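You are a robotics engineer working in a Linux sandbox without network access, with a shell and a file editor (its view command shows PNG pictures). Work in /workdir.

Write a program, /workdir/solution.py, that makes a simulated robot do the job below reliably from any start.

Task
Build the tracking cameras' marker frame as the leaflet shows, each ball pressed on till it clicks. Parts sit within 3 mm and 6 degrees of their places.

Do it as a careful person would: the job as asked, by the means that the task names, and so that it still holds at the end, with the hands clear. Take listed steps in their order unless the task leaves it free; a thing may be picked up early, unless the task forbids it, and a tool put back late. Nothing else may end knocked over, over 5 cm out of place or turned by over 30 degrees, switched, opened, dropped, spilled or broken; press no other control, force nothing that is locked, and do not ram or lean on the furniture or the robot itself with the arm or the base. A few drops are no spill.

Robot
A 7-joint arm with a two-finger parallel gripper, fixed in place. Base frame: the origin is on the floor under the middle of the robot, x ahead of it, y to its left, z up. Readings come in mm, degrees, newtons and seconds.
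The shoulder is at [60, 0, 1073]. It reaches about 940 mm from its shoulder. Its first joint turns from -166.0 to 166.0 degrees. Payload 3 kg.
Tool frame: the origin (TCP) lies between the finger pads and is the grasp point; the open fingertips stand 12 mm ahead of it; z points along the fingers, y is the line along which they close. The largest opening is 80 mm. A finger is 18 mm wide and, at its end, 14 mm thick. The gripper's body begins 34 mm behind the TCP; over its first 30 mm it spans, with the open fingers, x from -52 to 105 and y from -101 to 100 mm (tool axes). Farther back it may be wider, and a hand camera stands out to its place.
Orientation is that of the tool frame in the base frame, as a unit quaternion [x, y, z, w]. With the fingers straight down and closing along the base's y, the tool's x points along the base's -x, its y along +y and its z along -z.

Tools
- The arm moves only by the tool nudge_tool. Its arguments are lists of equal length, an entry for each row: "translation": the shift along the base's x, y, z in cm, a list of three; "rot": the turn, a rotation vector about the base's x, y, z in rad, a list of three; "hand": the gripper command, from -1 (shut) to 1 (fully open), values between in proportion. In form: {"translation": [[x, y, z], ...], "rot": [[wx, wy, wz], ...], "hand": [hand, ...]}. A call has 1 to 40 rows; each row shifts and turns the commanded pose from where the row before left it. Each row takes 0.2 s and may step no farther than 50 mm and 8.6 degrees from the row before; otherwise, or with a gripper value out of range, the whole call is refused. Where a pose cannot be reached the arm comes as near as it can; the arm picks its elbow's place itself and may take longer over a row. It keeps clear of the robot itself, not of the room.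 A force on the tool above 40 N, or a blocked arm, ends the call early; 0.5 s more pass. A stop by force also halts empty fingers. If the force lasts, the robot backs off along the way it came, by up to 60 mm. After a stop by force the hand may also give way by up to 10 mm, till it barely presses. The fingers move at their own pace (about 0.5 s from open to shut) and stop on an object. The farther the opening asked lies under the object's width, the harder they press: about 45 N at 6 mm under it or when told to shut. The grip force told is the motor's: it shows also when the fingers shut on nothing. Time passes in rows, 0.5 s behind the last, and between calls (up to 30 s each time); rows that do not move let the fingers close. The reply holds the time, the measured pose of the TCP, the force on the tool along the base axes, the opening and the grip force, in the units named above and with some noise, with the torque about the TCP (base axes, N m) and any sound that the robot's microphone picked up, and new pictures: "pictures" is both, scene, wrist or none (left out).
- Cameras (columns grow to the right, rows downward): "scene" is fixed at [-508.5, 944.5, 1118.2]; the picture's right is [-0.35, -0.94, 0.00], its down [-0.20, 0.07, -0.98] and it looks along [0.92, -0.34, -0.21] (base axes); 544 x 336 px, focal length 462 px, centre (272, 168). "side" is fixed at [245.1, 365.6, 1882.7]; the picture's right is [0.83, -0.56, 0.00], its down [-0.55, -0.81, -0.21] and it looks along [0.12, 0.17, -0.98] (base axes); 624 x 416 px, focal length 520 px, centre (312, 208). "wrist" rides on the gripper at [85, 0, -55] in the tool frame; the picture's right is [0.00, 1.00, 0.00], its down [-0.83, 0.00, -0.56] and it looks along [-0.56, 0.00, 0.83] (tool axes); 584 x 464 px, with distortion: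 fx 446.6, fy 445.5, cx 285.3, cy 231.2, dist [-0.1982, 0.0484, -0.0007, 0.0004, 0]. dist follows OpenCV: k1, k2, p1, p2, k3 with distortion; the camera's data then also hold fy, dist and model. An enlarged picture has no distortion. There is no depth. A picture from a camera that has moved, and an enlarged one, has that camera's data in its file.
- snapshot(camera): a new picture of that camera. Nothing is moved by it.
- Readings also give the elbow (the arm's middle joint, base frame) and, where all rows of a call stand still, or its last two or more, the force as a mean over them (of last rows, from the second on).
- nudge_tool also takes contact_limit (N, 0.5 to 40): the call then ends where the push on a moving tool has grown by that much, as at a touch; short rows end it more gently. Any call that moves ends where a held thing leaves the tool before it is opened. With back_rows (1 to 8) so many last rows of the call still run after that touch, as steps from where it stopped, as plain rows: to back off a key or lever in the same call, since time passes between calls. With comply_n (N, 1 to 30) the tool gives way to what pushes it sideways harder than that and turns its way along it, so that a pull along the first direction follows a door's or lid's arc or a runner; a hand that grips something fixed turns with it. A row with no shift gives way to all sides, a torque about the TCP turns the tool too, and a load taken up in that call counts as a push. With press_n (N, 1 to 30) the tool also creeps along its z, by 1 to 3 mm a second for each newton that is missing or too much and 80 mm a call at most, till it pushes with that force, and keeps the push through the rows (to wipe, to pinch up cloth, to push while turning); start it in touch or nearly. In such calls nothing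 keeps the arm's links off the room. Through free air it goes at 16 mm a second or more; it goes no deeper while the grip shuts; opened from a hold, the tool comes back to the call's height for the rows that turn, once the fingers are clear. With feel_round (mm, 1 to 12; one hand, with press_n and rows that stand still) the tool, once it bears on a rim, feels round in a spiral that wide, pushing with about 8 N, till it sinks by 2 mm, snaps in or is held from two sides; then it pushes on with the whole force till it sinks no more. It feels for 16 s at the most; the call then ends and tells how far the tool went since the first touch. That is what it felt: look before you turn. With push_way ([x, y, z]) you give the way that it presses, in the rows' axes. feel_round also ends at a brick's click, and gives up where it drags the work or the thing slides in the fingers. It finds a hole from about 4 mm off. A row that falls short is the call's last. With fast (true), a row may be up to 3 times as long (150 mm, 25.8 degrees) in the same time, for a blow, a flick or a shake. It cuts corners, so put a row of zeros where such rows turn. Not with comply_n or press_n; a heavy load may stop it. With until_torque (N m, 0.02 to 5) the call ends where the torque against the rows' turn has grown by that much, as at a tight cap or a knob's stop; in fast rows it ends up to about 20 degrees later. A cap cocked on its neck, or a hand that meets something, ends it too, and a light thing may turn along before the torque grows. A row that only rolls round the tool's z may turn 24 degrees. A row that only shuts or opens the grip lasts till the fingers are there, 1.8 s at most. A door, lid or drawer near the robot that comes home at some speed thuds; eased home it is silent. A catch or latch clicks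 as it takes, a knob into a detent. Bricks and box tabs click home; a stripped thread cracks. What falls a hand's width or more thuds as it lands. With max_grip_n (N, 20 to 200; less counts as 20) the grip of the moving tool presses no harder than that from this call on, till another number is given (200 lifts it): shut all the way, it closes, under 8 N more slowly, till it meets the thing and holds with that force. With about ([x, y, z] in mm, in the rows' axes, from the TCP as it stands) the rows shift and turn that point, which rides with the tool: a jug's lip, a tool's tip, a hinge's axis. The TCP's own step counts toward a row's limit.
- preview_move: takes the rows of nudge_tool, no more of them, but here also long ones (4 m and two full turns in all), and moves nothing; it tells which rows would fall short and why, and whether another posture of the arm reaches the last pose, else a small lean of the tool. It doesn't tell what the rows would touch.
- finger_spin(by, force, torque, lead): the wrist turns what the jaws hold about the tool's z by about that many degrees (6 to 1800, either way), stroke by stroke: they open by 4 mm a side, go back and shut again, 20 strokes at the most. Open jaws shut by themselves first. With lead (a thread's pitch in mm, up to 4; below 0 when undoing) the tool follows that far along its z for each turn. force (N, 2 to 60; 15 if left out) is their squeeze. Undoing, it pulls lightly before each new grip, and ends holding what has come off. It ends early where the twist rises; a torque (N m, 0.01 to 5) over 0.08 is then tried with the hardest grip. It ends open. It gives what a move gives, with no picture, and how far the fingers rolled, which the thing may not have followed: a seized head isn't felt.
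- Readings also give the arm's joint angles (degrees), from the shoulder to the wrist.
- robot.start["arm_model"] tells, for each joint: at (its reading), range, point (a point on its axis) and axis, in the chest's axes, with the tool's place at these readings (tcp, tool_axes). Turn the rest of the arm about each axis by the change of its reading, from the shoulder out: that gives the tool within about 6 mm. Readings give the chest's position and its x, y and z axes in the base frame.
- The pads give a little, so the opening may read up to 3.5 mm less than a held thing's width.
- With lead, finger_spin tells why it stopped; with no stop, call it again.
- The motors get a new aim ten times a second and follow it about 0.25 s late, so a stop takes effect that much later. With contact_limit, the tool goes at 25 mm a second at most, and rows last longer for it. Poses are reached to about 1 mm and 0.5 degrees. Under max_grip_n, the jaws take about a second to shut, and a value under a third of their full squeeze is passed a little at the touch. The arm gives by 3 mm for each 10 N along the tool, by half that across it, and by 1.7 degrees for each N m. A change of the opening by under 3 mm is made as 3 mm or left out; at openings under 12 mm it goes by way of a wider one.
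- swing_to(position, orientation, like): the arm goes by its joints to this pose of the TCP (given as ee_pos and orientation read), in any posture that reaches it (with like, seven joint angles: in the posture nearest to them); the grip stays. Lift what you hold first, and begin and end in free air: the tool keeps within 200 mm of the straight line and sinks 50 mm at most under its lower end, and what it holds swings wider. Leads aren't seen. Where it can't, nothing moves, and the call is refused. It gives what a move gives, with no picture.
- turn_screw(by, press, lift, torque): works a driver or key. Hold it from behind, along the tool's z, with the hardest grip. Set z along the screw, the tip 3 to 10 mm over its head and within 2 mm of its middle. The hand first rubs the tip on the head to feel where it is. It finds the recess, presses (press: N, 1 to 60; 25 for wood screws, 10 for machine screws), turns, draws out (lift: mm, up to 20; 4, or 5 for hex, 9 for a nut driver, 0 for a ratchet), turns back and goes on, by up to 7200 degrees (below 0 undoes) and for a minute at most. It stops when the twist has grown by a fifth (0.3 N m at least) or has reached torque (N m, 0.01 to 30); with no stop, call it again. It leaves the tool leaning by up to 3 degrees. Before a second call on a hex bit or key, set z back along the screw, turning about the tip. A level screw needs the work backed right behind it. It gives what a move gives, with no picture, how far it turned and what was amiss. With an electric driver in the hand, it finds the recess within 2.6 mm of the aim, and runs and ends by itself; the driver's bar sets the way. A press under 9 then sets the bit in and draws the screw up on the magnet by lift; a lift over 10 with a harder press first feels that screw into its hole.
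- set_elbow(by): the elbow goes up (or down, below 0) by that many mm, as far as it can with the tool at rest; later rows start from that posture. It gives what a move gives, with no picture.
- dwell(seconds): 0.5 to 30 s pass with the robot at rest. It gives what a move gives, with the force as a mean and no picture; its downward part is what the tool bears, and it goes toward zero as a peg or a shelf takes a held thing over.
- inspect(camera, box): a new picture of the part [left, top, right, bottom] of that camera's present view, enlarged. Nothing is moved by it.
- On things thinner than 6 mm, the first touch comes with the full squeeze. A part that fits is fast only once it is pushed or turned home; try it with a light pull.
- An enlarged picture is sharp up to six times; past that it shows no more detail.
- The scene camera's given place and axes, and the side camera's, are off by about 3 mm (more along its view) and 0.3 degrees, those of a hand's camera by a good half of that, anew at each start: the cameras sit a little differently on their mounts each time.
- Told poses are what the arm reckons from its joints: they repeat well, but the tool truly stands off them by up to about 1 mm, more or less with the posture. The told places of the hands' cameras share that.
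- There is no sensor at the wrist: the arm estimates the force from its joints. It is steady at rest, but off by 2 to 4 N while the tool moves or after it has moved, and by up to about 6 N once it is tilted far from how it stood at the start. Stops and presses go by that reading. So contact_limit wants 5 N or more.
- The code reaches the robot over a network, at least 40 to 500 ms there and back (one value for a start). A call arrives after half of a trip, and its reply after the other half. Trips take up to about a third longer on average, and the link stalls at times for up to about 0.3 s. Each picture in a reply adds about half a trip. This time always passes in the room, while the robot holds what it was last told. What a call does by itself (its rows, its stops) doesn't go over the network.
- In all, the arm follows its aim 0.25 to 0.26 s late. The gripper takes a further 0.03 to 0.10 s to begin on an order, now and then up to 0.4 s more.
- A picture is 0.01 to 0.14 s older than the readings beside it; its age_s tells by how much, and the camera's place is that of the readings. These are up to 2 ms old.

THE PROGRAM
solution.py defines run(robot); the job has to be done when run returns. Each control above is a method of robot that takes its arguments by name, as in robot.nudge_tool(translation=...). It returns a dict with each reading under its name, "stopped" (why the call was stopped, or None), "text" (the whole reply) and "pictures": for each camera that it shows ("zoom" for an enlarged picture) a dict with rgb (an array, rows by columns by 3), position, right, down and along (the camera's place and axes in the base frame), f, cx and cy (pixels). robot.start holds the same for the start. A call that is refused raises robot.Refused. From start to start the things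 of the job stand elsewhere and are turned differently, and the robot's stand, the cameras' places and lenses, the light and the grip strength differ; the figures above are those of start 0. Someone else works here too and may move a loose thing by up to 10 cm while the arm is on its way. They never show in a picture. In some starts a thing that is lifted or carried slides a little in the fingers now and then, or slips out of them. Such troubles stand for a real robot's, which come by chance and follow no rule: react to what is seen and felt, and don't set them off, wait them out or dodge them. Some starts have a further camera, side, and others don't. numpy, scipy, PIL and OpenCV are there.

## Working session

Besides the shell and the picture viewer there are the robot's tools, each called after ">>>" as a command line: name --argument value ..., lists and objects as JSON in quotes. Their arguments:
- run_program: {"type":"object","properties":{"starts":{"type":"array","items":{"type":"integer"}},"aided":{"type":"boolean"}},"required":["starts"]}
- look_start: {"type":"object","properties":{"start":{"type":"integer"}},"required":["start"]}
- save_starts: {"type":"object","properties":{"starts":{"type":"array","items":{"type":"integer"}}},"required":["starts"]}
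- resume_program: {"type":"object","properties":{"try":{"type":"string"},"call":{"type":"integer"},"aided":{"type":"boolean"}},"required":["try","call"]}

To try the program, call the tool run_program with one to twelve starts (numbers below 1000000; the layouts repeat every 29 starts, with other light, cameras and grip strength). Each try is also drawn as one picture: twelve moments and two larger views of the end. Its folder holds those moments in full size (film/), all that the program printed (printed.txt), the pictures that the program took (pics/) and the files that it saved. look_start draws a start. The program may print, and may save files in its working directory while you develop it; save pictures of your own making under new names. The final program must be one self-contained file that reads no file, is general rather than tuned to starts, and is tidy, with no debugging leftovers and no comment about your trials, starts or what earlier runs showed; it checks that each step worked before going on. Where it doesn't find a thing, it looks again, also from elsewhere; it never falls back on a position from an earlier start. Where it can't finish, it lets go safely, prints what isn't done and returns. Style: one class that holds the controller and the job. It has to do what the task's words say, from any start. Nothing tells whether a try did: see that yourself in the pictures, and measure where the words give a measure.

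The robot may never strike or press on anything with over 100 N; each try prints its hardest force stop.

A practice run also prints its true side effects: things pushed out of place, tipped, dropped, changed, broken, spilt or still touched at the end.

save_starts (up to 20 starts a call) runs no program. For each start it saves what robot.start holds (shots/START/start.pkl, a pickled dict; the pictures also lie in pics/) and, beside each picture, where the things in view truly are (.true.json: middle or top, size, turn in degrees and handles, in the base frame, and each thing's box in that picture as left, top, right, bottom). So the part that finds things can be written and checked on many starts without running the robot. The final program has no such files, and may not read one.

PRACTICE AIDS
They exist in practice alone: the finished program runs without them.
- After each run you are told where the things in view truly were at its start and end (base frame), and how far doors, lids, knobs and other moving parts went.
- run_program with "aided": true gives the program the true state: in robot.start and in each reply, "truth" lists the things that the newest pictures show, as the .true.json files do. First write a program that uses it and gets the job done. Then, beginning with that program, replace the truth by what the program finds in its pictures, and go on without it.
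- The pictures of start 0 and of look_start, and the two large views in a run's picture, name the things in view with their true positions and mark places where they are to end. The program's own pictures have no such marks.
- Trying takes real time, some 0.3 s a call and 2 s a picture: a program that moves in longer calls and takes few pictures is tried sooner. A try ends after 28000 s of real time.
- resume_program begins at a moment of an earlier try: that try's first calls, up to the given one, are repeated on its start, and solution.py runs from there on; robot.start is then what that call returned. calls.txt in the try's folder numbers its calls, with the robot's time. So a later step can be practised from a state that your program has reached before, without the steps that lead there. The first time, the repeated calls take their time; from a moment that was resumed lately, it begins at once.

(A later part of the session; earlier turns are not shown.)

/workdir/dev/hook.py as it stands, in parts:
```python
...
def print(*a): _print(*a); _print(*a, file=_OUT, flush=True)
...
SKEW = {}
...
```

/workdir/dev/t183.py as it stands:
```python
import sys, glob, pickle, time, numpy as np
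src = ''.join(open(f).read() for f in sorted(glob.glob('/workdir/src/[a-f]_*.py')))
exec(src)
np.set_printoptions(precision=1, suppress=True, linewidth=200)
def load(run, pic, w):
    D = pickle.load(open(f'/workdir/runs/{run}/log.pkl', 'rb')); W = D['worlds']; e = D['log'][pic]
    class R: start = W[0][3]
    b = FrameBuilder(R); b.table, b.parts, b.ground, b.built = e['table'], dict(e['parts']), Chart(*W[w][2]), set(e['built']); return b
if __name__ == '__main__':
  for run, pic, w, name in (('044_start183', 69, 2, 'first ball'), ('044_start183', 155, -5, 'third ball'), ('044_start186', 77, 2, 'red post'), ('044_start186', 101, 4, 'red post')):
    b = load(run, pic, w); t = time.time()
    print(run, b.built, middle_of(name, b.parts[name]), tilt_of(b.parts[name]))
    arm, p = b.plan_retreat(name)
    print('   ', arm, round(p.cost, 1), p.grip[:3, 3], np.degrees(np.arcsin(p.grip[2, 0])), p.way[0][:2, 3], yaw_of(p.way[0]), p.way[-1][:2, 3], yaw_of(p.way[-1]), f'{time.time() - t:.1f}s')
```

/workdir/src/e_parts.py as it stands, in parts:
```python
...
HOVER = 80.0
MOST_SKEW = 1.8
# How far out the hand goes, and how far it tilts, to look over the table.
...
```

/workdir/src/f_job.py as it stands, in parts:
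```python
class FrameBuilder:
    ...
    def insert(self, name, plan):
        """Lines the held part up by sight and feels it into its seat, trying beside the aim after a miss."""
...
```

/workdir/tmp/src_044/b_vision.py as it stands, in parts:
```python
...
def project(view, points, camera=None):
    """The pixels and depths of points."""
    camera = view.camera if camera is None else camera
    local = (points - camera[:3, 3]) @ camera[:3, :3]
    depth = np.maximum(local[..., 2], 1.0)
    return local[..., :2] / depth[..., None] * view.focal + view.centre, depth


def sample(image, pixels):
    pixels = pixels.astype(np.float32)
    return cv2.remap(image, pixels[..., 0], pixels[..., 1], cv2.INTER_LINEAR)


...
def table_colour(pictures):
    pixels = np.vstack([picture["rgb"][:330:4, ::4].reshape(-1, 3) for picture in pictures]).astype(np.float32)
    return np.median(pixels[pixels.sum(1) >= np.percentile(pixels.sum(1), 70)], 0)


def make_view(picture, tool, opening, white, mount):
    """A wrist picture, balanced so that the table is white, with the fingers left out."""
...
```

```bash
cd /workdir; grep -h SKEW runs/04[347]_*/trace.txt | cut -c1-200; for s in 195 196 197 238; do echo == $s; grep -B4 -A2 "Setback" runs/047_start$s/trace.txt | cut -c1-230; done
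```

```text
[684 p88] SKEW {'red arm': 0.14, 'green arm': 0.07} block: [362.91 477.45] -0.2 red arm: [469.86 477.22] 0.1 green arm: [363.28 564.15] 90.0 cpu 1.9
[710 p84] SKEW {'red arm': 0.6, 'green arm': 0.56} block: [587.09 533.92] 137.7 red arm: [507.89 605.28] 137.8 green arm: [528.39 470.34] -132.5 cpu 1.9
[685 p84] SKEW {'red arm': 0.41, 'green arm': 0.13} block: [408.84 509.78] -3.9 red arm: [515.35 502.03] -4.0 green arm: [414.66 596.05] 86.6 cpu 1.8
[667 p75] SKEW {'red arm': 0.32, 'green arm': 0.67} block: [368.24 556.19] 10.2 red arm: [473.06 574.73] 10.2 green arm: [353.57 641.55] 100.0 cpu 1.7
[668 p87] SKEW {'red arm': 0.11, 'green arm': 0.03} block: [295.01 481.78] 22.5 red arm: [393.37 522.65] 22.4 green arm: [261.97 561.6 ] 113.0 cpu 1.9
[723 p76] SKEW {'red arm': 0.92, 'green arm': 0.06} block: [338.69 598.09] 2.3 red arm: [445.67 601.46] 2.2 green arm: [335.26 684.77] 92.6 cpu 1.8
[708 p75] SKEW {'red arm': 0.35, 'green arm': 0.45} block: [433.01 356.12] 29.9 red arm: [525.47 408.87] 29.4 green arm: [389.31 431.23] 120.4 cpu 1.6
[565 p75] SKEW {'red arm': 0.16, 'green arm': 0.14} block: [455.55 445.89] -6.3 red arm: [561.66 434.29] -6.4 green arm: [465.01 532.43] 83.8 cpu 2.1
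[598 p75] SKEW {'red arm': 0.53, 'green arm': 0.68} block: [356.76 558.29] -35.1 red arm: [443.89 496.44] -35.5 green arm: [407.15 628.84] 54.7 cpu 2.2
[683 p85] SKEW {'red arm': 0.44, 'green arm': 0.13} block: [345.36 572.17] 2.4 red arm: [452.04 577.12] 2.3 green arm: [341.59 658.58] 92.4 cpu 1.7
[731 p88] SKEW {'red arm': 0.2, 'green arm': 0.25} block: [341.52 512.52] 25.7 red arm: [437.56 558.46] 25.7 green arm: [303.54 590.97] 116.2 cpu 1.9
[818 p92] SKEW {'red arm': 0.49, 'green arm': 0.33} block: [362.31 603.21] 12.6 red arm: [466.52 627.1 ] 12.9 green arm: [343.07 687.44] 102.7 cpu 1.1
[933 p105] SKEW {'red arm': 0.1, 'green arm': 0.36} block: [438.36 586.53] 168.9 red arm: [333.76 607.03] 169.1 green arm: [421.33 501.95] -101.1 cpu 1.6
[652 p88] SKEW {'red arm': 0.72, 'green arm': 0.55} block: [565.54  32.77] -29.3 red arm: [658.73 -18.61] -29.0 green arm: [608.69 108.66] 60.5 cpu 1.6
[681 p75] SKEW {'red arm': 0.09, 'green arm': 0.2} block: [355.97 500.94] 47.4 red arm: [428.55 579.6 ] 47.4 green arm: [292.12 559.48] 137.8 cpu 2.0
[2297 p306] SKEW {'red arm': 0.19, 'green arm': 0.28} block: [478.97 452.72] -50.6 red arm: [546.6  370.76] -50.8 green arm: [546.49 507.87] 39.4 cpu 1.5
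[1038 p124] SKEW {'red arm': 0.91, 'green arm': 0.43} block: [424.45 439.06] 32.4 red arm: [514.   496.95] 33.1 green arm: [378.72 511.95] 122.3 cpu 1.7
[720 p89] SKEW {'red arm': 0.42, 'green arm': 0.9} block: [323.09 591.78] 17.4 red arm: [425.05 624.23] 18.2 green arm: [297.83 675.26] 106.8 cpu 1.3
[611 p75] SKEW {'red arm': 0.47, 'green arm': 0.51} block: [272.63 706.25] 168.7 red arm: [168.49 727.52] 168.2 green arm: [255.1  621.04] -101.6 cpu 2.1
[785 p80] SKEW {'red arm': 0.78, 'green arm': 0.35} block: [277.92 491.63] 50.9 red arm: [344.79 575.02] 51.2 green arm: [210.89 545.74] 141.4 cpu 1.2
[1065 p122] SKEW {'red arm': 1.03, 'green arm': 0.15} block: [732.96 238.04] -51.2 red arm: [801.59 154.39] -50.4 green arm: [800.19 292.34] 38.8 cpu 1.6
[1491 p183] SKEW {'red arm': 0.11, 'green arm': 0.09} block: [812.34 206.02] 125.2 red arm: [750.91 292.99] 125.1 green arm: [740.84 155.53] -144.6 cpu 1.4
[566 p84] SKEW {'red arm': 0.48, 'green arm': 0.34} block: [404.68 472.45] 6.0 red arm: [511.04 483.21] 5.8 green arm: [395.19 559.04] 96.2 cpu 1.6
[722 p78] SKEW {'red arm': 0.97, 'green arm': 0.11} block: [420.16 567.28] 131.9 red arm: [348.36 645.88] 132.4 green arm: [354.03 508.12] -138.2 cpu 1.7
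[728 p81] SKEW {'red arm': 1.67, 'green arm': 0.08} block: [328.3  720.35] 167.3 red arm: [223.51 742.34] 168.6 green arm: [309.25 635.79] -102.4 cpu 1.8
[767 p87] SKEW {'red arm': 0.13, 'green arm': 0.21} block: [305.92 548.66] 12.8 red arm: [409.92 572.17] 12.4 green arm: [286.92 633.2 ] 102.4 cpu 1.6
[667 p87] SKEW {'red arm': 0.24, 'green arm': 0.58} block: [373.89 414.01] 30.1 red arm: [465.97 467.6 ] 30.6 green arm: [330.08 488.52] 120.2 cpu 1.8
[951 p115] SKEW {'red arm': 0.1, 'green arm': 0.2} block: [360.14 490.51] 39.0 red arm: [443.68 558.31] 39.1 green arm: [305.53 557.6 ] 129.6 cpu 1.6
[796 p110] SKEW {'red arm': 0.22, 'green arm': 0.08} block: [450.48 476.18] 2.8 red arm: [557.43 481.64] 2.8 green arm: [446.31 562.83] 92.8 cpu 2.0
[714 p76] SKEW {'red arm': 0.21, 'green arm': 0.76} block: [367.33 483.99] -0.4 red arm: [473.81 483.12] -0.5 green arm: [367.1 570.6] 90.1 cpu 1.9
[704 p93] SKEW {'red arm': 0.57, 'green arm': 0.47} block: [604.71 533.4 ] 138.9 red arm: [524.31 602.77] 139.0 green arm: [548.25 467.96] -130.6 cpu 1.8
[620 p85] SKEW {'red arm': 0.17, 'green arm': 0.77} block: [412.61 505.28] 0.0 red arm: [519.45 505.18] 0.0 green arm: [413.32 591.86] 89.7 cpu 2.6
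[699 p75] SKEW {'red arm': 0.13, 'green arm': 0.22} block: [367.25 550.73] 12.4 red arm: [471.03 573.73] 12.3 green arm: [348.42 635.19] 102.3 cpu 2.0
[1574 p176] SKEW {'red arm': 0.07, 'green arm': 0.04} block: [812.04 237.88] 120.6 red arm: [757.9  329.19] 120.5 green arm: [737.24 193.55] -149.4 cpu 1.8
== 195
[154 p25] SITE () () cost 6.3 cpu 20.2 grip [25.46 25.46 15.  ] tilt 18 [376.66 351.06] -103 -> [376.66 411.06] 32
[154 p25] TAKE ('block',) () cost 6.3 cpu 0.0 grip [25.46 25.46 15.  ] tilt 18 [376.66 351.06] -103 -> [376.66 411.06] 32
[179 p26]    loc block 1 d [-1.7  0.6  0. ] 0.06 sup 0.91 z 0.00
[185 p26]    STOP stopped in row 25: the force on the tool changed by as much as was asked; the commanded pose now lies on the row's line, as far along as the tool got None [-0.8, 0.5, 0.1] [-0.59  1.03 12.59] []
Setback: the fingers did not get down to the block.
[204 p34] SURVEY cpu 2.4 table 775.4 ll269,806,0 hh631,304,0 bb377,351,0 ra100,618,0 ga348,586,-0 bp656,322,6 gp626,367,6 rp543,442,0 fb577,330,22 sb607,285,22 tb642,242,22
[204 p34] SITE () () cost 6.3 cpu 17.0 grip [25.46 25.46 15.  ] tilt 18 [376.65 351.22] -103 -> [376.65 411.22] 32
== 196
[122 p23]    loc block 1 d [-0.44 -0.34  0.  ] 0.00 sup 0.91 z 0.00
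[129 p24]    loc block 1 d [ 0.16 -0.12  0.  ] -0.02 sup 1.00 z 0.00
[132 p24]    width 45.8 F [-0.4, 0.3, -1.4] q [  57   29    0  126    0   25 -171]
[140 p24] DROP block at [361.78 491.36 775.02] from None [] ['slide_block', 'slide', '_follow2', 'follow']
Setback: the block has left the fingers.
[162 p32] SURVEY cpu 7.5 table 775.3 ll294,881,0 hh553,343,0 bb382,475,0 ra149,720,0 ga334,718,0 bp580,355,6 gp559,405,6 rp638,200,0 fb527,331,22 sb505,381,22 tb547,281,22
[162 p32] SITE () () cost 10.9 cpu 21.7 grip [25.46 25.46 15.  ] tilt 0 [382.41 475.42] 58 -> [342.41 515.42] 13
[162 p32] TAKE ('block',) () cost 10.9 cpu 0.0 grip [25.46 25.46 15.  ] tilt 0 [382.41 475.42] 58 -> [342.41 515.42] 13
[201 p33]    loc block 1 d [0.07 0.46 0.  ] -0.03 sup 0.91 z 0.00
Setback: the block is not where it was.
[230 p42] SURVEY cpu 5.2 table 775.3 ll293,883,0 hh555,344,0 bb416,423,0 ra148,720,0 ga334,718,0 bp581,355,6 gp559,405,6 rp640,199,0 fb525,330,22 sb505,382,22 tb548,281,22
[230 p42] SITE () () cost 11.0 cpu 19.5 grip [25.46 25.46 15.  ] tilt 0 [415.53 422.58] 59 -> [355.53 502.58] 14
[230 p42] TAKE ('block',) () cost 11.0 cpu 0.0 grip [25.46 25.46 15.  ] tilt 0 [415.53 422.58] 59 -> [355.53 502.58] 14
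[265 p43]    loc block 1 d [-1.    0.55  0.  ] -0.03 sup 0.91 z 0.00
[271 p44]    loc block 1 d [0.09 0.22 0.  ] 0.01 sup 0.99 z 0.00
[274 p44]    width 45.8 F [1.6, 0.2, 0.7] q [ 50  31   2 121  -2  27 -49]
Setback: the block is not where it was.
[309 p53] SURVEY cpu 4.7 table 775.3 ll293,883,0 hh553,343,0 bb360,492,0 ra148,719,0 ga333,718,0 bp581,355,6 gp558,406,6 rp639,199,0 fb526,331,22 sb504,382,22 tb547,281,22
[309 p53] SITE () () cost 10.6 cpu 17.1 grip [25.46 25.46 15.  ] tilt 0 [360.42 491.53] 39 -> [360.42 491.53] 39
== 197
[96 p23]    loc block 1 d [-0.45 -1.3   0.  ] -0.07 sup 0.89 z 0.00
[102 p24]    loc block 1 d [-0.1 -0.   0. ] -0.00 sup 0.93 z 0.00
[105 p24]    width 46.0 F [-0.2, 0.3, 0.7] q [  40   46    2   93   -2   41 -101]
[114 p24] DROP block at [465.8  473.35 773.55] from None [] ['slide_block', 'slide', '_follow2', 'follow']
Setback: the block has left the fingers.
[132 p32] SURVEY cpu 6.0 table 774.6 ll441,784,0 hh774,293,0 bb488,446,0 ra283,562,-0 ga268,731,0 bp795,314,6 gp755,352,6 rp635,247,0 fb753,271,22 sb714,307,22 tb793,233,22
[132 p32] SITE () () cost 5.6 cpu 16.0 grip [25.46 25.46 15.  ] tilt 0 [488.05 446.08] 44 -> [468.05 446.08] -1
[132 p32] TAKE ('block',) () cost 5.6 cpu 0.0 grip [25.46 25.46 15.  ] tilt 0 [488.05 446.08] 44 -> [468.05 446.08] -1
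[159 p33]    loc block 1 d [ 0.83 -0.78  0.  ] 0.08 sup 0.90 z 0.00
[165 p33]    STOP stopped in row 24: the force on the tool changed by as much as was asked; the commanded pose now lies on the row's line, as far along as the tool got None [0.6, 0.5, 2.3] [-0.88  0.31 16.47] []
Setback: the fingers did not get down to the block.
[183 p41] SURVEY cpu 4.9 table 774.6 ll441,783,0 hh775,292,0 bb449,479,0 ra283,562,-0 ga268,731,0 bp795,314,6 gp754,351,6 rp635,248,0 fb754,271,22 sb713,307,22 tb794,232,22
[183 p41] SITE () () cost 5.3 cpu 13.5 grip [25.46 25.46 15.  ] tilt 0 [449.31 479.2 ] 43 -> [449.31 479.2 ] -2
--
[300 p51]    loc green arm 1 d [0.72 0.39 0.  ] 0.06 sup 0.89 z 0.00
[306 p52]    loc green arm 1 d [ 0.31 -0.23  0.  ] -0.02 sup 0.87 z 0.00
[308 p52]    width 25.8 F [-0.5, 1.0, 1.5] q [66 56  1 74 12 49 89]
[314 p52] DROP green arm at [333.68 594.12 799.59] from (array([327., 699., 791.]), 308.2) ['stopped in row 11: the held thing left the tool; the commanded pose is now the measured one'] ['follow_corners', '<genexpr>', '_follow2',
Setback: the green arm has left the fingers.
[331 p60] SURVEY cpu 8.5 table 774.6 ll443,784,0 hh774,292,0 bb450,476,0 ga305,627,2 bp795,314,6 gp755,351,6 rp635,248,0 fb753,271,22 sb713,308,22 tb792,233,22
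[354 p63] EXAM green arm [366.69 646.04 784.87] yaw 17 tilt 0 cpu 6 TRUE ((0, 0, 0),)
== 238
[295 p43] SITE () () cost 29.0 cpu 19.6 grip [25.46 25.46 15.  ] tilt 0 [731.24 222.06] -50 -> [731.24 222.06] -50
[295 p43] PARK ('red arm',) () cost 3.8 cpu 0.6 grip [102.8   0.   16. ] tilt -10 [753.29 554.18] -107 -> [693.29 474.18] -87
[295 p43] DRAG red arm
[295 p43] TAKE ('red arm',) () cost 0.4 cpu 0.0 grip [81.27  3.33 33.07] tilt 20 [753.29 554.18] -107 -> [728.17 499.42] -107
Setback: the red arm is not where it was.
[354 p52] SURVEY cpu 4.7 table 775.0 ll973,488,0 hh757,4,0 bb731,222,0 ra748,537,-0 ga833,318,0 bp785,13,6 gp770,65,6 rp850,146,0 fb712,49,22 sb743,-56,22 tb728,-4,22
[354 p52] SITE () () cost 28.5 cpu 27.2 grip [25.46 25.46 15.  ] tilt 0 [731.41 221.93] -50 -> [731.41 221.93] -50
--
[639 p85] PARK ('green arm',) () cost 6.2 cpu 0.7 grip [94.4  0.  16. ] tilt 10 [772.26 300.86] -58 -> [772.26 320.86] -58
[639 p85] TAKE ('green arm',) () cost 6.2 cpu 0.0 grip [94.4  0.  16. ] tilt 10 [772.26 300.86] -58 -> [772.26 320.86] -58
[670 p86]    loc green arm 1 d [-17.09   0.4    0.  ] -0.08 sup 0.97 z 0.00
[677 p86]    STOP stopped in row 25: the force on the tool changed by as much as was asked; the commanded pose now lies on the row's line, as far along as the tool got None [-0.9, -0.4, 2.4] [ 2.49 -3.23 16.35] []
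Setback: the fingers did not get down to the green arm.
[699 p94] SURVEY cpu 3.8 table 775.0 ll965,488,0 hh756,4,0 bb733,222,0 ra707,477,0 ga763,315,0 bp786,13,6 gp770,65,6 rp850,145,0 fb712,48,22 sb743,-56,22 tb728,-4,22
[699 p94] SITE () () cost 25.7 cpu 21.7 grip [25.46 25.46 15.  ] tilt 0 [732.93 221.58] -50 -> [732.93 221.58] -50
--
[864 p107]    loc red arm 1 d [-0.35  0.37  0.  ] -0.13 sup 1.00 z 0.00
[871 p108]    loc red arm 1 d [0.85 0.24 0.  ] 0.00 sup 1.00 z 0.00
[874 p108]    width 25.6 F [-0.6, 0.4, 1.0] q [ 45  64 -21  63  35  54 103]
[877 p108] DROP red arm at [707.86 475.91 811.25] from (array([709., 434., 791.]), 874.0) ['stopped in row 1: the held thing left the tool; the commanded pose is now the measured one'] ['rise', 'move', '_follow2', 'follow']
Setback: the red arm has left the fingers.
[903 p116] SURVEY cpu 8.5 table 775.0 ll958,485,0 hh757,5,0 bb731,222,0 ra700,482,4 ga685,-79,0 bp785,13,6 gp770,65,6 rp850,146,0 fb712,48,22 sb743,-56,22 tb728,-4,22
[903 p116] SITE () () cost 15.6 cpu 16.9 grip [25.46 25.46 15.  ] tilt 0 [731.27 222.11] -50 -> [811.27 242.11] 115
```

```bash
cd /workdir; for f in $(grep -l "FORCED SKEW" runs/*/trace.txt); do echo $f; grep "SKEW" $f | cut -c1-75; done; echo; for f in runs/*/trace.txt; do n=$(grep -c "SKEW" $f); if [ $n -gt 1 ] && ! grep -q FORCED $f; then echo $f; grep SKEW $f | cut -c1-75; fi; done; grep -h "SKEW {" runs/*/trace.txt | python -c "
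import sys,re,numpy as np
v=np.array([[float(x) for x in re.findall(r\"arm': ([\d.]+)\",l)] for l in sys.stdin]);print(len(v),np.sort(v[:,0])[-25:],np.sort(v[:,1])[-15:])"
```

```text
runs/033_start121/trace.txt
[573 p75] SKEW {'red arm': 0.45, 'green arm': 0.35} block: [341.42 517.81] 
[573 p75] FORCED SKEW red arm
[602 p79] SKEW {'red arm': 2.73, 'green arm': 1.75} block: [341.4  517.81] 
[602 p79] FORCED SKEW green arm
[631 p83] SKEW {'red arm': 3.37, 'green arm': 2.45} block: [341.45 518.22] 
[660 p87] SKEW {'red arm': 0.01, 'green arm': 2.45} block: [341.58 518.23] 
[688 p91] SKEW {'red arm': 0.11, 'green arm': 0.95} block: [341.47 518.13] 
runs/033_start131/trace.txt
[631 p75] SKEW {'red arm': 0.19, 'green arm': 0.25} block: [270.25 703.18] 
[631 p75] FORCED SKEW red arm
[664 p79] SKEW {'red arm': 2.76, 'green arm': 1.85} block: [270.27 703.06] 
[664 p79] FORCED SKEW green arm
[696 p83] SKEW {'red arm': 3.39, 'green arm': 2.31} block: [269.97 702.98] 
[727 p87] SKEW {'red arm': 0.62, 'green arm': 2.21} block: [269.84 703.11] 
[761 p91] SKEW {'red arm': 0.41, 'green arm': 0.48} block: [269.84 702.96] 
runs/033_start93/trace.txt
[1346 p167] SKEW {'red arm': 0.09, 'green arm': 0.23} block: [738.96 208.28
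[1346 p167] FORCED SKEW red arm
[1384 p171] SKEW {'red arm': 2.95, 'green arm': 1.68} block: [739.24 208.22
[1384 p171] FORCED SKEW green arm
[1419 p175] SKEW {'red arm': 3.43, 'green arm': 1.82} block: [739.45 208.13
[1456 p179] SKEW {'red arm': 0.29, 'green arm': 1.84} block: [739.08 208.2 
[1491 p183] SKEW {'red arm': 0.09, 'green arm': 0.44} block: [739.32 208.24

runs/045_start183/trace.txt
[1293 p121] SKEW {'red arm': 3.28, 'green arm': 2.46} block: [407.91 505.12
[1325 p125] SKEW {'red arm': 0.14, 'green arm': 2.18} block: [407.85 504.57
[1356 p129] SKEW {'red arm': 0.26, 'green arm': 0.22} block: [407.78 504.8 
runs/046_start186/trace.txt
[992 p54] SKEW {'red arm': 0.14, 'green arm': 2.47} block: [384.75 512.61] 
[1022 p58] SKEW {'red arm': 0.11, 'green arm': 0.69} block: [384.9  512.62]
84 [0.57 0.6  0.62 0.66 0.67 0.69 0.72 0.75 0.78 0.78 0.79 0.88 0.91 0.92
 0.97 1.03 1.17 1.67 2.73 2.76 2.95 3.28 3.37 3.39 3.43] [0.95 1.09 1.41 1.68 1.75 1.82 1.84 1.85 2.18 2.21 2.31 2.45 2.45 2.46
 2.47]
```

```bash
cd /workdir; sed -i 's/^MOST_SKEW = 1.8/MOST_SKEW = 1.3/' src/e_parts.py; ./build.sh
```

```text
1998 solution.py
```

>>> run_program --starts '[202,203,204,205,206,207,208,210,211,212,213,214]'

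```text
start 202: the program ran to its end; ended at 821 s after 518 calls; force stops 0; side effects: none; picture: runs/048_start202/film.png
truly, at the start (base frame, mm): corner block middle [295.0, 480.0, 784.0], turned -34.0 degrees; red arm middle [131.0, 715.0, 784.0], turned -178.0 degrees; green arm middle [290.0, 641.0, 784.0], turned 143.0 degrees; green post middle [562.0, 316.0, 823.0], turned -60.0 degrees; blue post middle [589.0, 268.0, 838.0], turned -60.0 degrees; red post middle [485.0, 513.0, 805.0], turned -112.0 degrees; marker ball middle [564.0, 190.0, 811.0], turned -60.0 degrees; marker ball middle [537.0, 238.0, 811.0], turned -60.0 degrees; marker ball middle [510.0, 286.0, 811.0], turned -60.0 degrees; marker holder middle [563.0, 253.0, 788.0], turned -60.0 degrees
truly, at the end (base frame, mm): corner block middle [296.0, 480.0, 784.0], turned 23.0 degrees; red arm middle [395.0, 521.0, 784.0], turned 23.0 degrees; green arm middle [262.0, 559.0, 784.0], turned 114.0 degrees; green post middle [242.0, 604.0, 821.0], turned -67.0 degrees; blue post middle [296.0, 479.0, 836.0], turned -67.0 degrees; red post middle [459.0, 547.0, 809.0], turned -121.0 degrees; marker ball middle [242.0, 604.0, 874.0], turned -52.0 degrees; marker ball middle [296.0, 479.0, 904.0], turned -67.0 degrees; marker ball middle [459.0, 547.0, 849.0], turned -52.0 degrees; charging plug middle [524.0, 647.0, 778.0], turned 141.0 degrees; leaflet middle [323.0, 852.0, 907.0], turned -54.0 degrees
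Setback: the fingers did not meet the green arm.
The frame is built.
cpu 141

start 203: the program ran to its end; ended at 880 s after 538 calls; force stops 0; side effects: none; picture: runs/048_start203/film.png
truly, at the start (base frame, mm): corner block middle [337.0, 597.0, 784.0], turned -24.0 degrees; red arm middle [214.0, 697.0, 784.0], turned -82.0 degrees; green arm middle [396.0, 722.0, 784.0], turned -33.0 degrees; green post middle [530.0, 498.0, 823.0], turned -61.0 degrees; blue post middle [556.0, 450.0, 838.0], turned -61.0 degrees; red post middle [640.0, 303.0, 805.0], turned -98.0 degrees; marker ball middle [531.0, 373.0, 811.0], turned -61.0 degrees; marker ball middle [504.0, 421.0, 811.0], turned -61.0 degrees; marker ball middle [477.0, 469.0, 811.0], turned -61.0 degrees
truly, at the end (base frame, mm): corner block middle [338.0, 599.0, 784.0], turned 5.0 degrees; red arm middle [446.0, 608.0, 784.0], turned 5.0 degrees; green arm middle [330.0, 686.0, 784.0], turned 95.0 degrees; green post middle [326.0, 735.0, 821.0], turned -58.0 degrees; blue post middle [338.0, 599.0, 836.0], turned -55.0 degrees; red post middle [515.0, 614.0, 809.0], turned -97.0 degrees; marker ball middle [338.0, 599.0, 904.0], turned -70.0 degrees; marker ball middle [515.0, 614.0, 849.0], turned -55.0 degrees; marker ball middle [326.0, 735.0, 874.0], turned -25.0 degrees; charging plug middle [559.0, 754.0, 778.0], turned 141.0 degrees; marker holder middle [530.0, 436.0, 788.0], turned -61.0 degrees; leaflet middle [392.0, 975.0, 907.0], turned -38.0 degrees
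Setback: the red post has left the fingers.
The frame is built.
cpu 123

start 204: the program ran to its end; ended at 1325 s after 745 calls; force stops 0; side effects: none; picture: runs/048_start204/film.png
truly, at the start (base frame, mm): corner block middle [473.0, 378.0, 784.0], turned 56.0 degrees; red arm middle [279.0, 519.0, 784.0], turned 147.0 degrees; green arm middle [485.0, 516.0, 784.0], turned -48.0 degrees; green post middle [689.0, 343.0, 823.0], turned -10.0 degrees; blue post middle [743.0, 334.0, 838.0], turned -10.0 degrees; red post middle [633.0, 116.0, 805.0], turned 73.0 degrees; marker ball middle [787.0, 265.0, 811.0], turned -10.0 degrees; marker ball middle [733.0, 275.0, 811.0], turned -10.0 degrees; marker ball middle [679.0, 284.0, 811.0], turned -10.0 degrees; leaflet middle [434.0, 824.0, 907.0], turned -60.0 degrees; charging plug middle [594.0, 577.0, 778.0], turned 141.0 degrees
truly, at the end (base frame, mm): corner block middle [436.0, 357.0, 784.0], turned 30.0 degrees; red arm middle [529.0, 412.0, 784.0], turned 30.0 degrees; green arm middle [393.0, 433.0, 784.0], turned 120.0 degrees; green post middle [369.0, 475.0, 821.0], turned -15.0 degrees; blue post middle [437.0, 358.0, 836.0], turned -14.0 degrees; red post middle [589.0, 447.0, 809.0], turned 73.0 degrees; marker ball middle [456.0, 304.0, 789.0], turned 99.0 degrees; marker ball middle [733.0, 275.0, 811.0], turned -10.0 degrees; marker ball middle [679.0, 284.0, 811.0], turned -10.0 degrees
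Setback: the first ball has left the fingers.
Setback: not in sight: first ball.
Setback: not in sight: first ball.
Setback: not in sight: first ball.
Setback: not in sight: first ball.
Setback: not in sight: first ball.
Setback: not in sight: first ball.
Setback: not in sight: first ball.
Setback: not in sight: first ball.
Setback: not in sight: first ball.
Setback: not in sight: first ball.
Setback: not in sight: first ball.
Setback: not in sight: first ball.
Setback: not in sight: first ball.
Setback: not in sight: first ball.
Setback: not in sight: first ball.
Not fitted: first ball, second ball, third ball.
cpu 751

start 205: the program ran to its end; ended at 737 s after 486 calls; force stops 0; side effects: none; picture: runs/048_start205/film.png
truly, at the start (base frame, mm): corner block middle [555.0, 484.0, 784.0], turned -168.0 degrees; red arm middle [170.0, 705.0, 784.0], turned 129.0 degrees; green arm middle [352.0, 488.0, 784.0], turned -67.0 degrees; green post middle [578.0, 306.0, 823.0], turned -46.0 degrees; blue post middle [616.0, 266.0, 838.0], turned -46.0 degrees; red post middle [713.0, 455.0, 805.0], turned -137.0 degrees; marker ball middle [612.0, 185.0, 811.0], turned -46.0 degrees; marker ball middle [573.0, 224.0, 811.0], turned -46.0 degrees; marker ball middle [535.0, 264.0, 811.0], turned -46.0 degrees; marker holder middle [595.0, 245.0, 788.0], turned -46.0 degrees
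truly, at the end (base frame, mm): corner block middle [472.0, 436.0, 784.0], turned -2.0 degrees; red arm middle [580.0, 431.0, 784.0], turned -3.0 degrees; green arm middle [476.0, 523.0, 784.0], turned 88.0 degrees; green post middle [478.0, 572.0, 821.0], turned -47.0 degrees; blue post middle [472.0, 436.0, 836.0], turned -47.0 degrees; red post middle [649.0, 428.0, 809.0], turned -49.0 degrees; marker ball middle [478.0, 572.0, 874.0], turned -47.0 degrees; marker ball middle [472.0, 436.0, 904.0], turned -77.0 degrees; marker ball middle [649.0, 428.0, 849.0], turned -33.0 degrees; charging plug middle [559.0, 683.0, 778.0], turned 141.0 degrees; marker holder middle [595.0, 245.0, 788.0], turned -46.0 degrees
Setback: the block has left the fingers.
The frame is built.
cpu 167

start 206: the program ran to its end; ended at 1170 s after 572 calls; force stops 0; side effects: none; picture: runs/048_start206/film.png
truly, at the start (base frame, mm): corner block middle [357.0, 695.0, 784.0], turned -44.0 degrees; red arm middle [461.0, 508.0, 784.0], turned -87.0 degrees; green arm middle [236.0, 744.0, 784.0], turned -99.0 degrees; green post middle [608.0, 357.0, 823.0], turned -50.0 degrees; blue post middle [643.0, 315.0, 838.0], turned -50.0 degrees; red post middle [581.0, 486.0, 805.0], turned 82.0 degrees; marker ball middle [633.0, 234.0, 811.0], turned -50.0 degrees; marker ball middle [597.0, 276.0, 811.0], turned -50.0 degrees; marker ball middle [562.0, 318.0, 811.0], turned -50.0 degrees
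truly, at the end (base frame, mm): corner block middle [356.0, 558.0, 784.0], turned -32.0 degrees; red arm middle [448.0, 502.0, 784.0], turned -31.0 degrees; green arm middle [402.0, 633.0, 784.0], turned 58.0 degrees; green post middle [428.0, 675.0, 821.0], turned -47.0 degrees; blue post middle [356.0, 558.0, 836.0], turned -47.0 degrees; red post middle [506.0, 466.0, 809.0], turned 93.0 degrees; marker ball middle [506.0, 466.0, 849.0], turned -31.0 degrees; marker ball middle [428.0, 675.0, 874.0], turned -47.0 degrees; marker ball middle [356.0, 558.0, 904.0], turned -32.0 degrees; charging plug middle [594.0, 718.0, 778.0], turned 141.0 degrees; marker holder middle [620.0, 295.0, 788.0], turned -50.0 degrees; leaflet middle [436.0, 956.0, 907.0], turned -39.0 degrees
Setback: the red arm has left the fingers.
Setback: the red post has left the fingers.
Setback: the red post is not where it was.
The frame is built.
cpu 224

start 207: the program ran to its end; ended at 832 s after 550 calls; force stops 0; side effects: none; picture: runs/048_start207/film.png
truly, at the start (base frame, mm): corner block middle [351.0, 668.0, 784.0], turned -108.0 degrees; red arm middle [176.0, 731.0, 784.0], turned -26.0 degrees; green arm middle [254.0, 828.0, 784.0], turned 2.0 degrees; green post middle [580.0, 434.0, 823.0], turned -53.0 degrees; blue post middle [614.0, 390.0, 838.0], turned -53.0 degrees; red post middle [522.0, 526.0, 805.0], turned 178.0 degrees; marker ball middle [599.0, 310.0, 811.0], turned -53.0 degrees; marker ball middle [566.0, 354.0, 811.0], turned -53.0 degrees; marker ball middle [533.0, 398.0, 811.0], turned -53.0 degrees
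truly, at the end (base frame, mm): corner block middle [352.0, 566.0, 784.0], turned 9.0 degrees; red arm middle [458.0, 582.0, 784.0], turned 8.0 degrees; green arm middle [338.0, 652.0, 784.0], turned 99.0 degrees; green post middle [330.0, 700.0, 821.0], turned -64.0 degrees; blue post middle [351.0, 566.0, 836.0], turned -51.0 degrees; red post middle [526.0, 593.0, 809.0], turned 173.0 degrees; marker ball middle [351.0, 566.0, 904.0], turned -66.0 degrees; marker ball middle [526.0, 593.0, 849.0], turned -51.0 degrees; marker ball middle [330.0, 700.0, 874.0], turned -21.0 degrees; charging plug middle [524.0, 789.0, 778.0], turned 141.0 degrees; marker holder middle [590.0, 372.0, 788.0], turned -53.0 degrees
Setback: the red arm has left the fingers.
Setback: the green arm is not where it was.
The frame is built.
cpu 192

start 208: the program ran to its end; ended at 792 s after 504 calls; force stops 0; side effects: none; picture: runs/048_start208/film.png
truly, at the start (base frame, mm): corner block middle [360.0, 535.0, 784.0], turned -178.0 degrees; red arm middle [174.0, 768.0, 784.0], turned -152.0 degrees; green arm middle [277.0, 646.0, 784.0], turned 72.0 degrees; green post middle [495.0, 415.0, 823.0], turned -42.0 degrees; blue post middle [535.0, 378.0, 838.0], turned -42.0 degrees; red post middle [671.0, 239.0, 805.0], turned -2.0 degrees; marker ball middle [536.0, 297.0, 811.0], turned -42.0 degrees; marker ball middle [495.0, 334.0, 811.0], turned -42.0 degrees; marker ball middle [454.0, 371.0, 811.0], turned -42.0 degrees; marker holder middle [515.0, 356.0, 788.0], turned -42.0 degrees; charging plug middle [559.0, 683.0, 778.0], turned 141.0 degrees
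truly, at the end (base frame, mm): corner block middle [356.0, 522.0, 784.0], turned 21.0 degrees; red arm middle [456.0, 560.0, 784.0], turned 21.0 degrees; green arm middle [325.0, 602.0, 784.0], turned 111.0 degrees; green post middle [308.0, 648.0, 821.0], turned -39.0 degrees; blue post middle [356.0, 521.0, 836.0], turned -39.0 degrees; red post middle [520.0, 584.0, 809.0], turned 5.0 degrees; marker ball middle [308.0, 648.0, 874.0], turned -54.0 degrees; marker ball middle [520.0, 584.0, 849.0], turned -39.0 degrees; marker ball middle [356.0, 521.0, 904.0], turned -54.0 degrees; charging plug middle [559.0, 683.0, 778.0], turned 141.0 degrees; marker holder middle [515.0, 356.0, 788.0], turned -42.0 degrees; leaflet middle [417.0, 927.0, 907.0], turned -30.0 degrees
Setback: the block is not where it was.
Setback: the red arm has left the fingers.
The frame is built.
cpu 215

start 210: the program ran to its end; ended at 744 s after 529 calls; force stops 0; side effects: none; picture: runs/048_start210/film.png
truly, at the start (base frame, mm): corner block middle [498.0, 511.0, 784.0], turned 99.0 degrees; red arm middle [188.0, 778.0, 784.0], turned -58.0 degrees; green arm middle [305.0, 820.0, 784.0], turned -160.0 degrees; green post middle [635.0, 423.0, 823.0], turned -54.0 degrees; blue post middle [667.0, 379.0, 838.0], turned -54.0 degrees; red post middle [562.0, 578.0, 805.0], turned 115.0 degrees; marker ball middle [650.0, 299.0, 811.0], turned -54.0 degrees; marker ball middle [618.0, 344.0, 811.0], turned -54.0 degrees; marker ball middle [586.0, 388.0, 811.0], turned -54.0 degrees
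truly, at the end (base frame, mm): corner block middle [402.0, 568.0, 784.0], turned -6.0 degrees; red arm middle [508.0, 557.0, 784.0], turned -6.0 degrees; green arm middle [410.0, 654.0, 784.0], turned 85.0 degrees; green post middle [414.0, 703.0, 821.0], turned -50.0 degrees; blue post middle [402.0, 568.0, 836.0], turned -51.0 degrees; red post middle [576.0, 549.0, 809.0], turned 110.0 degrees; marker ball middle [576.0, 549.0, 849.0], turned -36.0 degrees; marker ball middle [402.0, 568.0, 904.0], turned -36.0 degrees; marker ball middle [414.0, 703.0, 874.0], turned -35.0 degrees; charging plug middle [595.0, 789.0, 778.0], turned 141.0 degrees; marker holder middle [643.0, 361.0, 788.0], turned -54.0 degrees; leaflet middle [429.0, 1000.0, 907.0], turned -33.0 degrees
Setback: the block has left the fingers.
The frame is built.
cpu 156

start 211: the program ran to its end; ended at 630 s after 451 calls; force stops 0; side effects: none; picture: runs/048_start211/film.png
truly, at the start (base frame, mm): corner block middle [281.0, 527.0, 784.0], turned -133.0 degrees; red arm middle [289.0, 687.0, 784.0], turned -45.0 degrees; green arm middle [133.0, 760.0, 784.0], turned -109.0 degrees; green post middle [551.0, 368.0, 823.0], turned -34.0 degrees; blue post middle [596.0, 337.0, 838.0], turned -34.0 degrees; red post middle [568.0, 509.0, 805.0], turned -105.0 degrees; marker ball middle [609.0, 257.0, 811.0], turned -34.0 degrees; marker ball middle [563.0, 287.0, 811.0], turned -34.0 degrees; marker ball middle [517.0, 318.0, 811.0], turned -34.0 degrees
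truly, at the end (base frame, mm): corner block middle [443.0, 587.0, 784.0], turned 167.0 degrees; red arm middle [338.0, 611.0, 784.0], turned 167.0 degrees; green arm middle [423.0, 501.0, 784.0], turned -103.0 degrees; green post middle [412.0, 453.0, 821.0], turned -43.0 degrees; blue post middle [443.0, 587.0, 836.0], turned -27.0 degrees; red post middle [271.0, 626.0, 809.0], turned -102.0 degrees; marker ball middle [443.0, 587.0, 904.0], turned -12.0 degrees; marker ball middle [412.0, 453.0, 874.0], turned -28.0 degrees; marker ball middle [271.0, 626.0, 849.0], turned -43.0 degrees; charging plug middle [524.0, 718.0, 778.0], turned 141.0 degrees; leaflet middle [344.0, 913.0, 907.0], turned -44.0 degrees; marker holder middle [580.0, 312.0, 788.0], turned -34.0 degrees
The frame is built.
cpu 106

start 212: the program ran to its end; ended at 729 s after 403 calls; force stops 0; side effects: none; picture: runs/048_start212/film.png
truly, at the start (base frame, mm): corner block middle [523.0, 517.0, 784.0], turned -109.0 degrees; red arm middle [420.0, 622.0, 784.0], turned -96.0 degrees; green arm middle [249.0, 695.0, 784.0], turned -174.0 degrees; green post middle [736.0, 464.0, 823.0], turned -48.0 degrees; blue post middle [772.0, 423.0, 838.0], turned -48.0 degrees; red post middle [672.0, 239.0, 805.0], turned 5.0 degrees; marker ball middle [765.0, 342.0, 811.0], turned -48.0 degrees; marker ball middle [728.0, 383.0, 811.0], turned -48.0 degrees; marker ball middle [691.0, 424.0, 811.0], turned -48.0 degrees
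truly, at the end (base frame, mm): corner block middle [483.0, 457.0, 784.0], turned -52.0 degrees; red arm middle [549.0, 373.0, 784.0], turned -52.0 degrees; green arm middle [552.0, 510.0, 784.0], turned 38.0 degrees; green post middle [591.0, 540.0, 821.0], turned -97.0 degrees; blue post middle [483.0, 457.0, 836.0], turned -67.0 degrees; red post middle [591.0, 319.0, 809.0], turned -1.0 degrees; marker ball middle [483.0, 457.0, 904.0], turned -67.0 degrees; marker ball middle [591.0, 319.0, 849.0], turned -37.0 degrees; marker ball middle [591.0, 540.0, 874.0], turned -37.0 degrees; marker holder middle [750.0, 403.0, 788.0], turned -48.0 degrees; charging plug middle [630.0, 683.0, 778.0], turned 141.0 degrees
The frame is built.
cpu 98

start 213: the program ran to its end; ended at 634 s after 421 calls; force stops 0; side effects: none; picture: runs/048_start213/film.png
truly, at the start (base frame, mm): corner block middle [567.0, 37.0, 784.0], turned 56.0 degrees; red arm middle [569.0, 461.0, 784.0], turned -163.0 degrees; green arm middle [595.0, 275.0, 784.0], turned 38.0 degrees; green post middle [590.0, -152.0, 823.0], turned -99.0 degrees; blue post middle [582.0, -207.0, 838.0], turned -99.0 degrees; red post middle [826.0, -70.0, 805.0], turned 169.0 degrees; marker ball middle [514.0, -252.0, 811.0], turned -99.0 degrees; marker ball middle [522.0, -198.0, 811.0], turned -99.0 degrees; marker ball middle [531.0, -143.0, 811.0], turned -99.0 degrees; marker holder middle [552.0, -202.0, 788.0], turned -99.0 degrees
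truly, at the end (base frame, mm): corner block middle [568.0, 30.0, 784.0], turned -26.0 degrees; red arm middle [663.0, -17.0, 784.0], turned -26.0 degrees; green arm middle [606.0, 107.0, 784.0], turned 64.0 degrees; green post middle [627.0, 151.0, 821.0], turned -101.0 degrees; blue post middle [567.0, 29.0, 836.0], turned -102.0 degrees; red post middle [725.0, -48.0, 809.0], turned 142.0 degrees; marker ball middle [627.0, 151.0, 874.0], turned -86.0 degrees; marker ball middle [725.0, -48.0, 849.0], turned -86.0 degrees; marker ball middle [567.0, 29.0, 904.0], turned -87.0 degrees; charging plug middle [828.0, 137.0, 778.0], turned 96.0 degrees; marker holder middle [552.0, -202.0, 788.0], turned -99.0 degrees
The frame is built.
cpu 133

start 214: the program ran to its end; ended at 695 s after 438 calls; force stops 0; side effects: none; picture: runs/048_start214/film.png
truly, at the start (base frame, mm): corner block middle [394.0, 522.0, 784.0], turned 57.0 degrees; red arm middle [138.0, 794.0, 784.0], turned 95.0 degrees; green arm middle [239.0, 645.0, 784.0], turned 94.0 degrees; green post middle [548.0, 530.0, 823.0], turned -6.0 degrees; blue post middle [602.0, 524.0, 838.0], turned -6.0 degrees; red post middle [611.0, 293.0, 805.0], turned -170.0 degrees; marker ball middle [650.0, 458.0, 811.0], turned -6.0 degrees; marker ball middle [596.0, 464.0, 811.0], turned -6.0 degrees; marker ball middle [541.0, 470.0, 811.0], turned -6.0 degrees; marker holder middle [599.0, 494.0, 788.0], turned -6.0 degrees
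truly, at the end (base frame, mm): corner block middle [318.0, 540.0, 784.0], turned 31.0 degrees; red arm middle [411.0, 596.0, 784.0], turned 31.0 degrees; green arm middle [273.0, 614.0, 784.0], turned 122.0 degrees; green post middle [248.0, 656.0, 821.0], turned -13.0 degrees; blue post middle [318.0, 541.0, 836.0], turned -13.0 degrees; red post middle [470.0, 632.0, 809.0], turned -169.0 degrees; marker ball middle [248.0, 656.0, 874.0], turned 17.0 degrees; marker ball middle [470.0, 632.0, 849.0], turned 1.0 degrees; marker ball middle [318.0, 541.0, 904.0], turned 16.0 degrees; charging plug middle [524.0, 718.0, 778.0], turned 141.0 degrees; leaflet middle [338.0, 911.0, 907.0], turned -42.0 degrees; marker holder middle [599.0, 494.0, 788.0], turned -6.0 degrees
The frame is built.
cpu 128
```

```bash
cd /workdir; cut -c1-220 runs/048_start204/trace.txt | awk 'f||/DROP/{f=1;print}' | head -5; cat > dev/t204.py <<'E'
import sys; sys.path.insert(0, '/workdir/dev')
from t183 import *
from PIL import Image
import os
def views_of(run, ks):
    L = pickle.load(open(f'/workdir/runs/{run}/log.pkl', 'rb'))['log']
    f = sorted(glob.glob(f'/workdir/runs/{run}/pics/*wrist.png'), key=lambda p: int(os.path.basename(p).split('_')[0])); off = len(f) - len(L)
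    pics = [dict(L[k]['picture'], rgb=np.array(Image.open(f[k + off]).convert('RGB'))) for k in ks]
    white = table_colour(pics)
    return [make_view(p, L[k]['tool'], L[k]['width'], white, L[k]['mount']) for p, k in zip(pics, ks)]
def crops(V, spot, size=70, zoom=3):
    out = []
    for v in V:
        p = project(v, np.array(spot, float))[0]
        if sample(v.valid, p[None, None])[0, 0] > 0.5:
            out.append(cv2.resize(cv2.getRectSubPix(np.clip(v.image * 200, 0, 255).astype(np.uint8), (size, size), tuple(map(float, p))), None, fx=zoom, fy=zoom, interpolation=cv2.INTER_CUBIC))
    return out
if __name__ == '__main__':
    k0 = int(sys.argv[1]); rows = []
    for ks in (range(k0, k0 + 8), range(k0 + 8, k0 + 24), range(k0 + 24, k0 + 40)):
        c = crops(views_of('048_start204', ks), (456, 304, 789)); c += [c[0] * 0] * (7 - len(c)); rows.append(np.hstack(c[:7]))
    Image.fromarray(np.vstack(rows)).save('/workdir/tmp/v.png')
E
k=$(grep -o "p[0-9]*\] DROP" runs/048_start204/trace.txt | tr -dc 0-9); echo $k; python dev/t204.py $k
```

```text
[470 p57] DROP first ball at [491.2  275.15 826.07] from (array([788., 265., 815.]), 460.3) ['stopped in row 30: the held thing left the tool; the commanded pose is now the measured one'] ['follow_corners', '<genexpr>', 
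Setback: the first ball has left the fingers.
Setback: not in sight: first ball.
Setback: not in sight: first ball.
Setback: not in sight: first ball.
57
```

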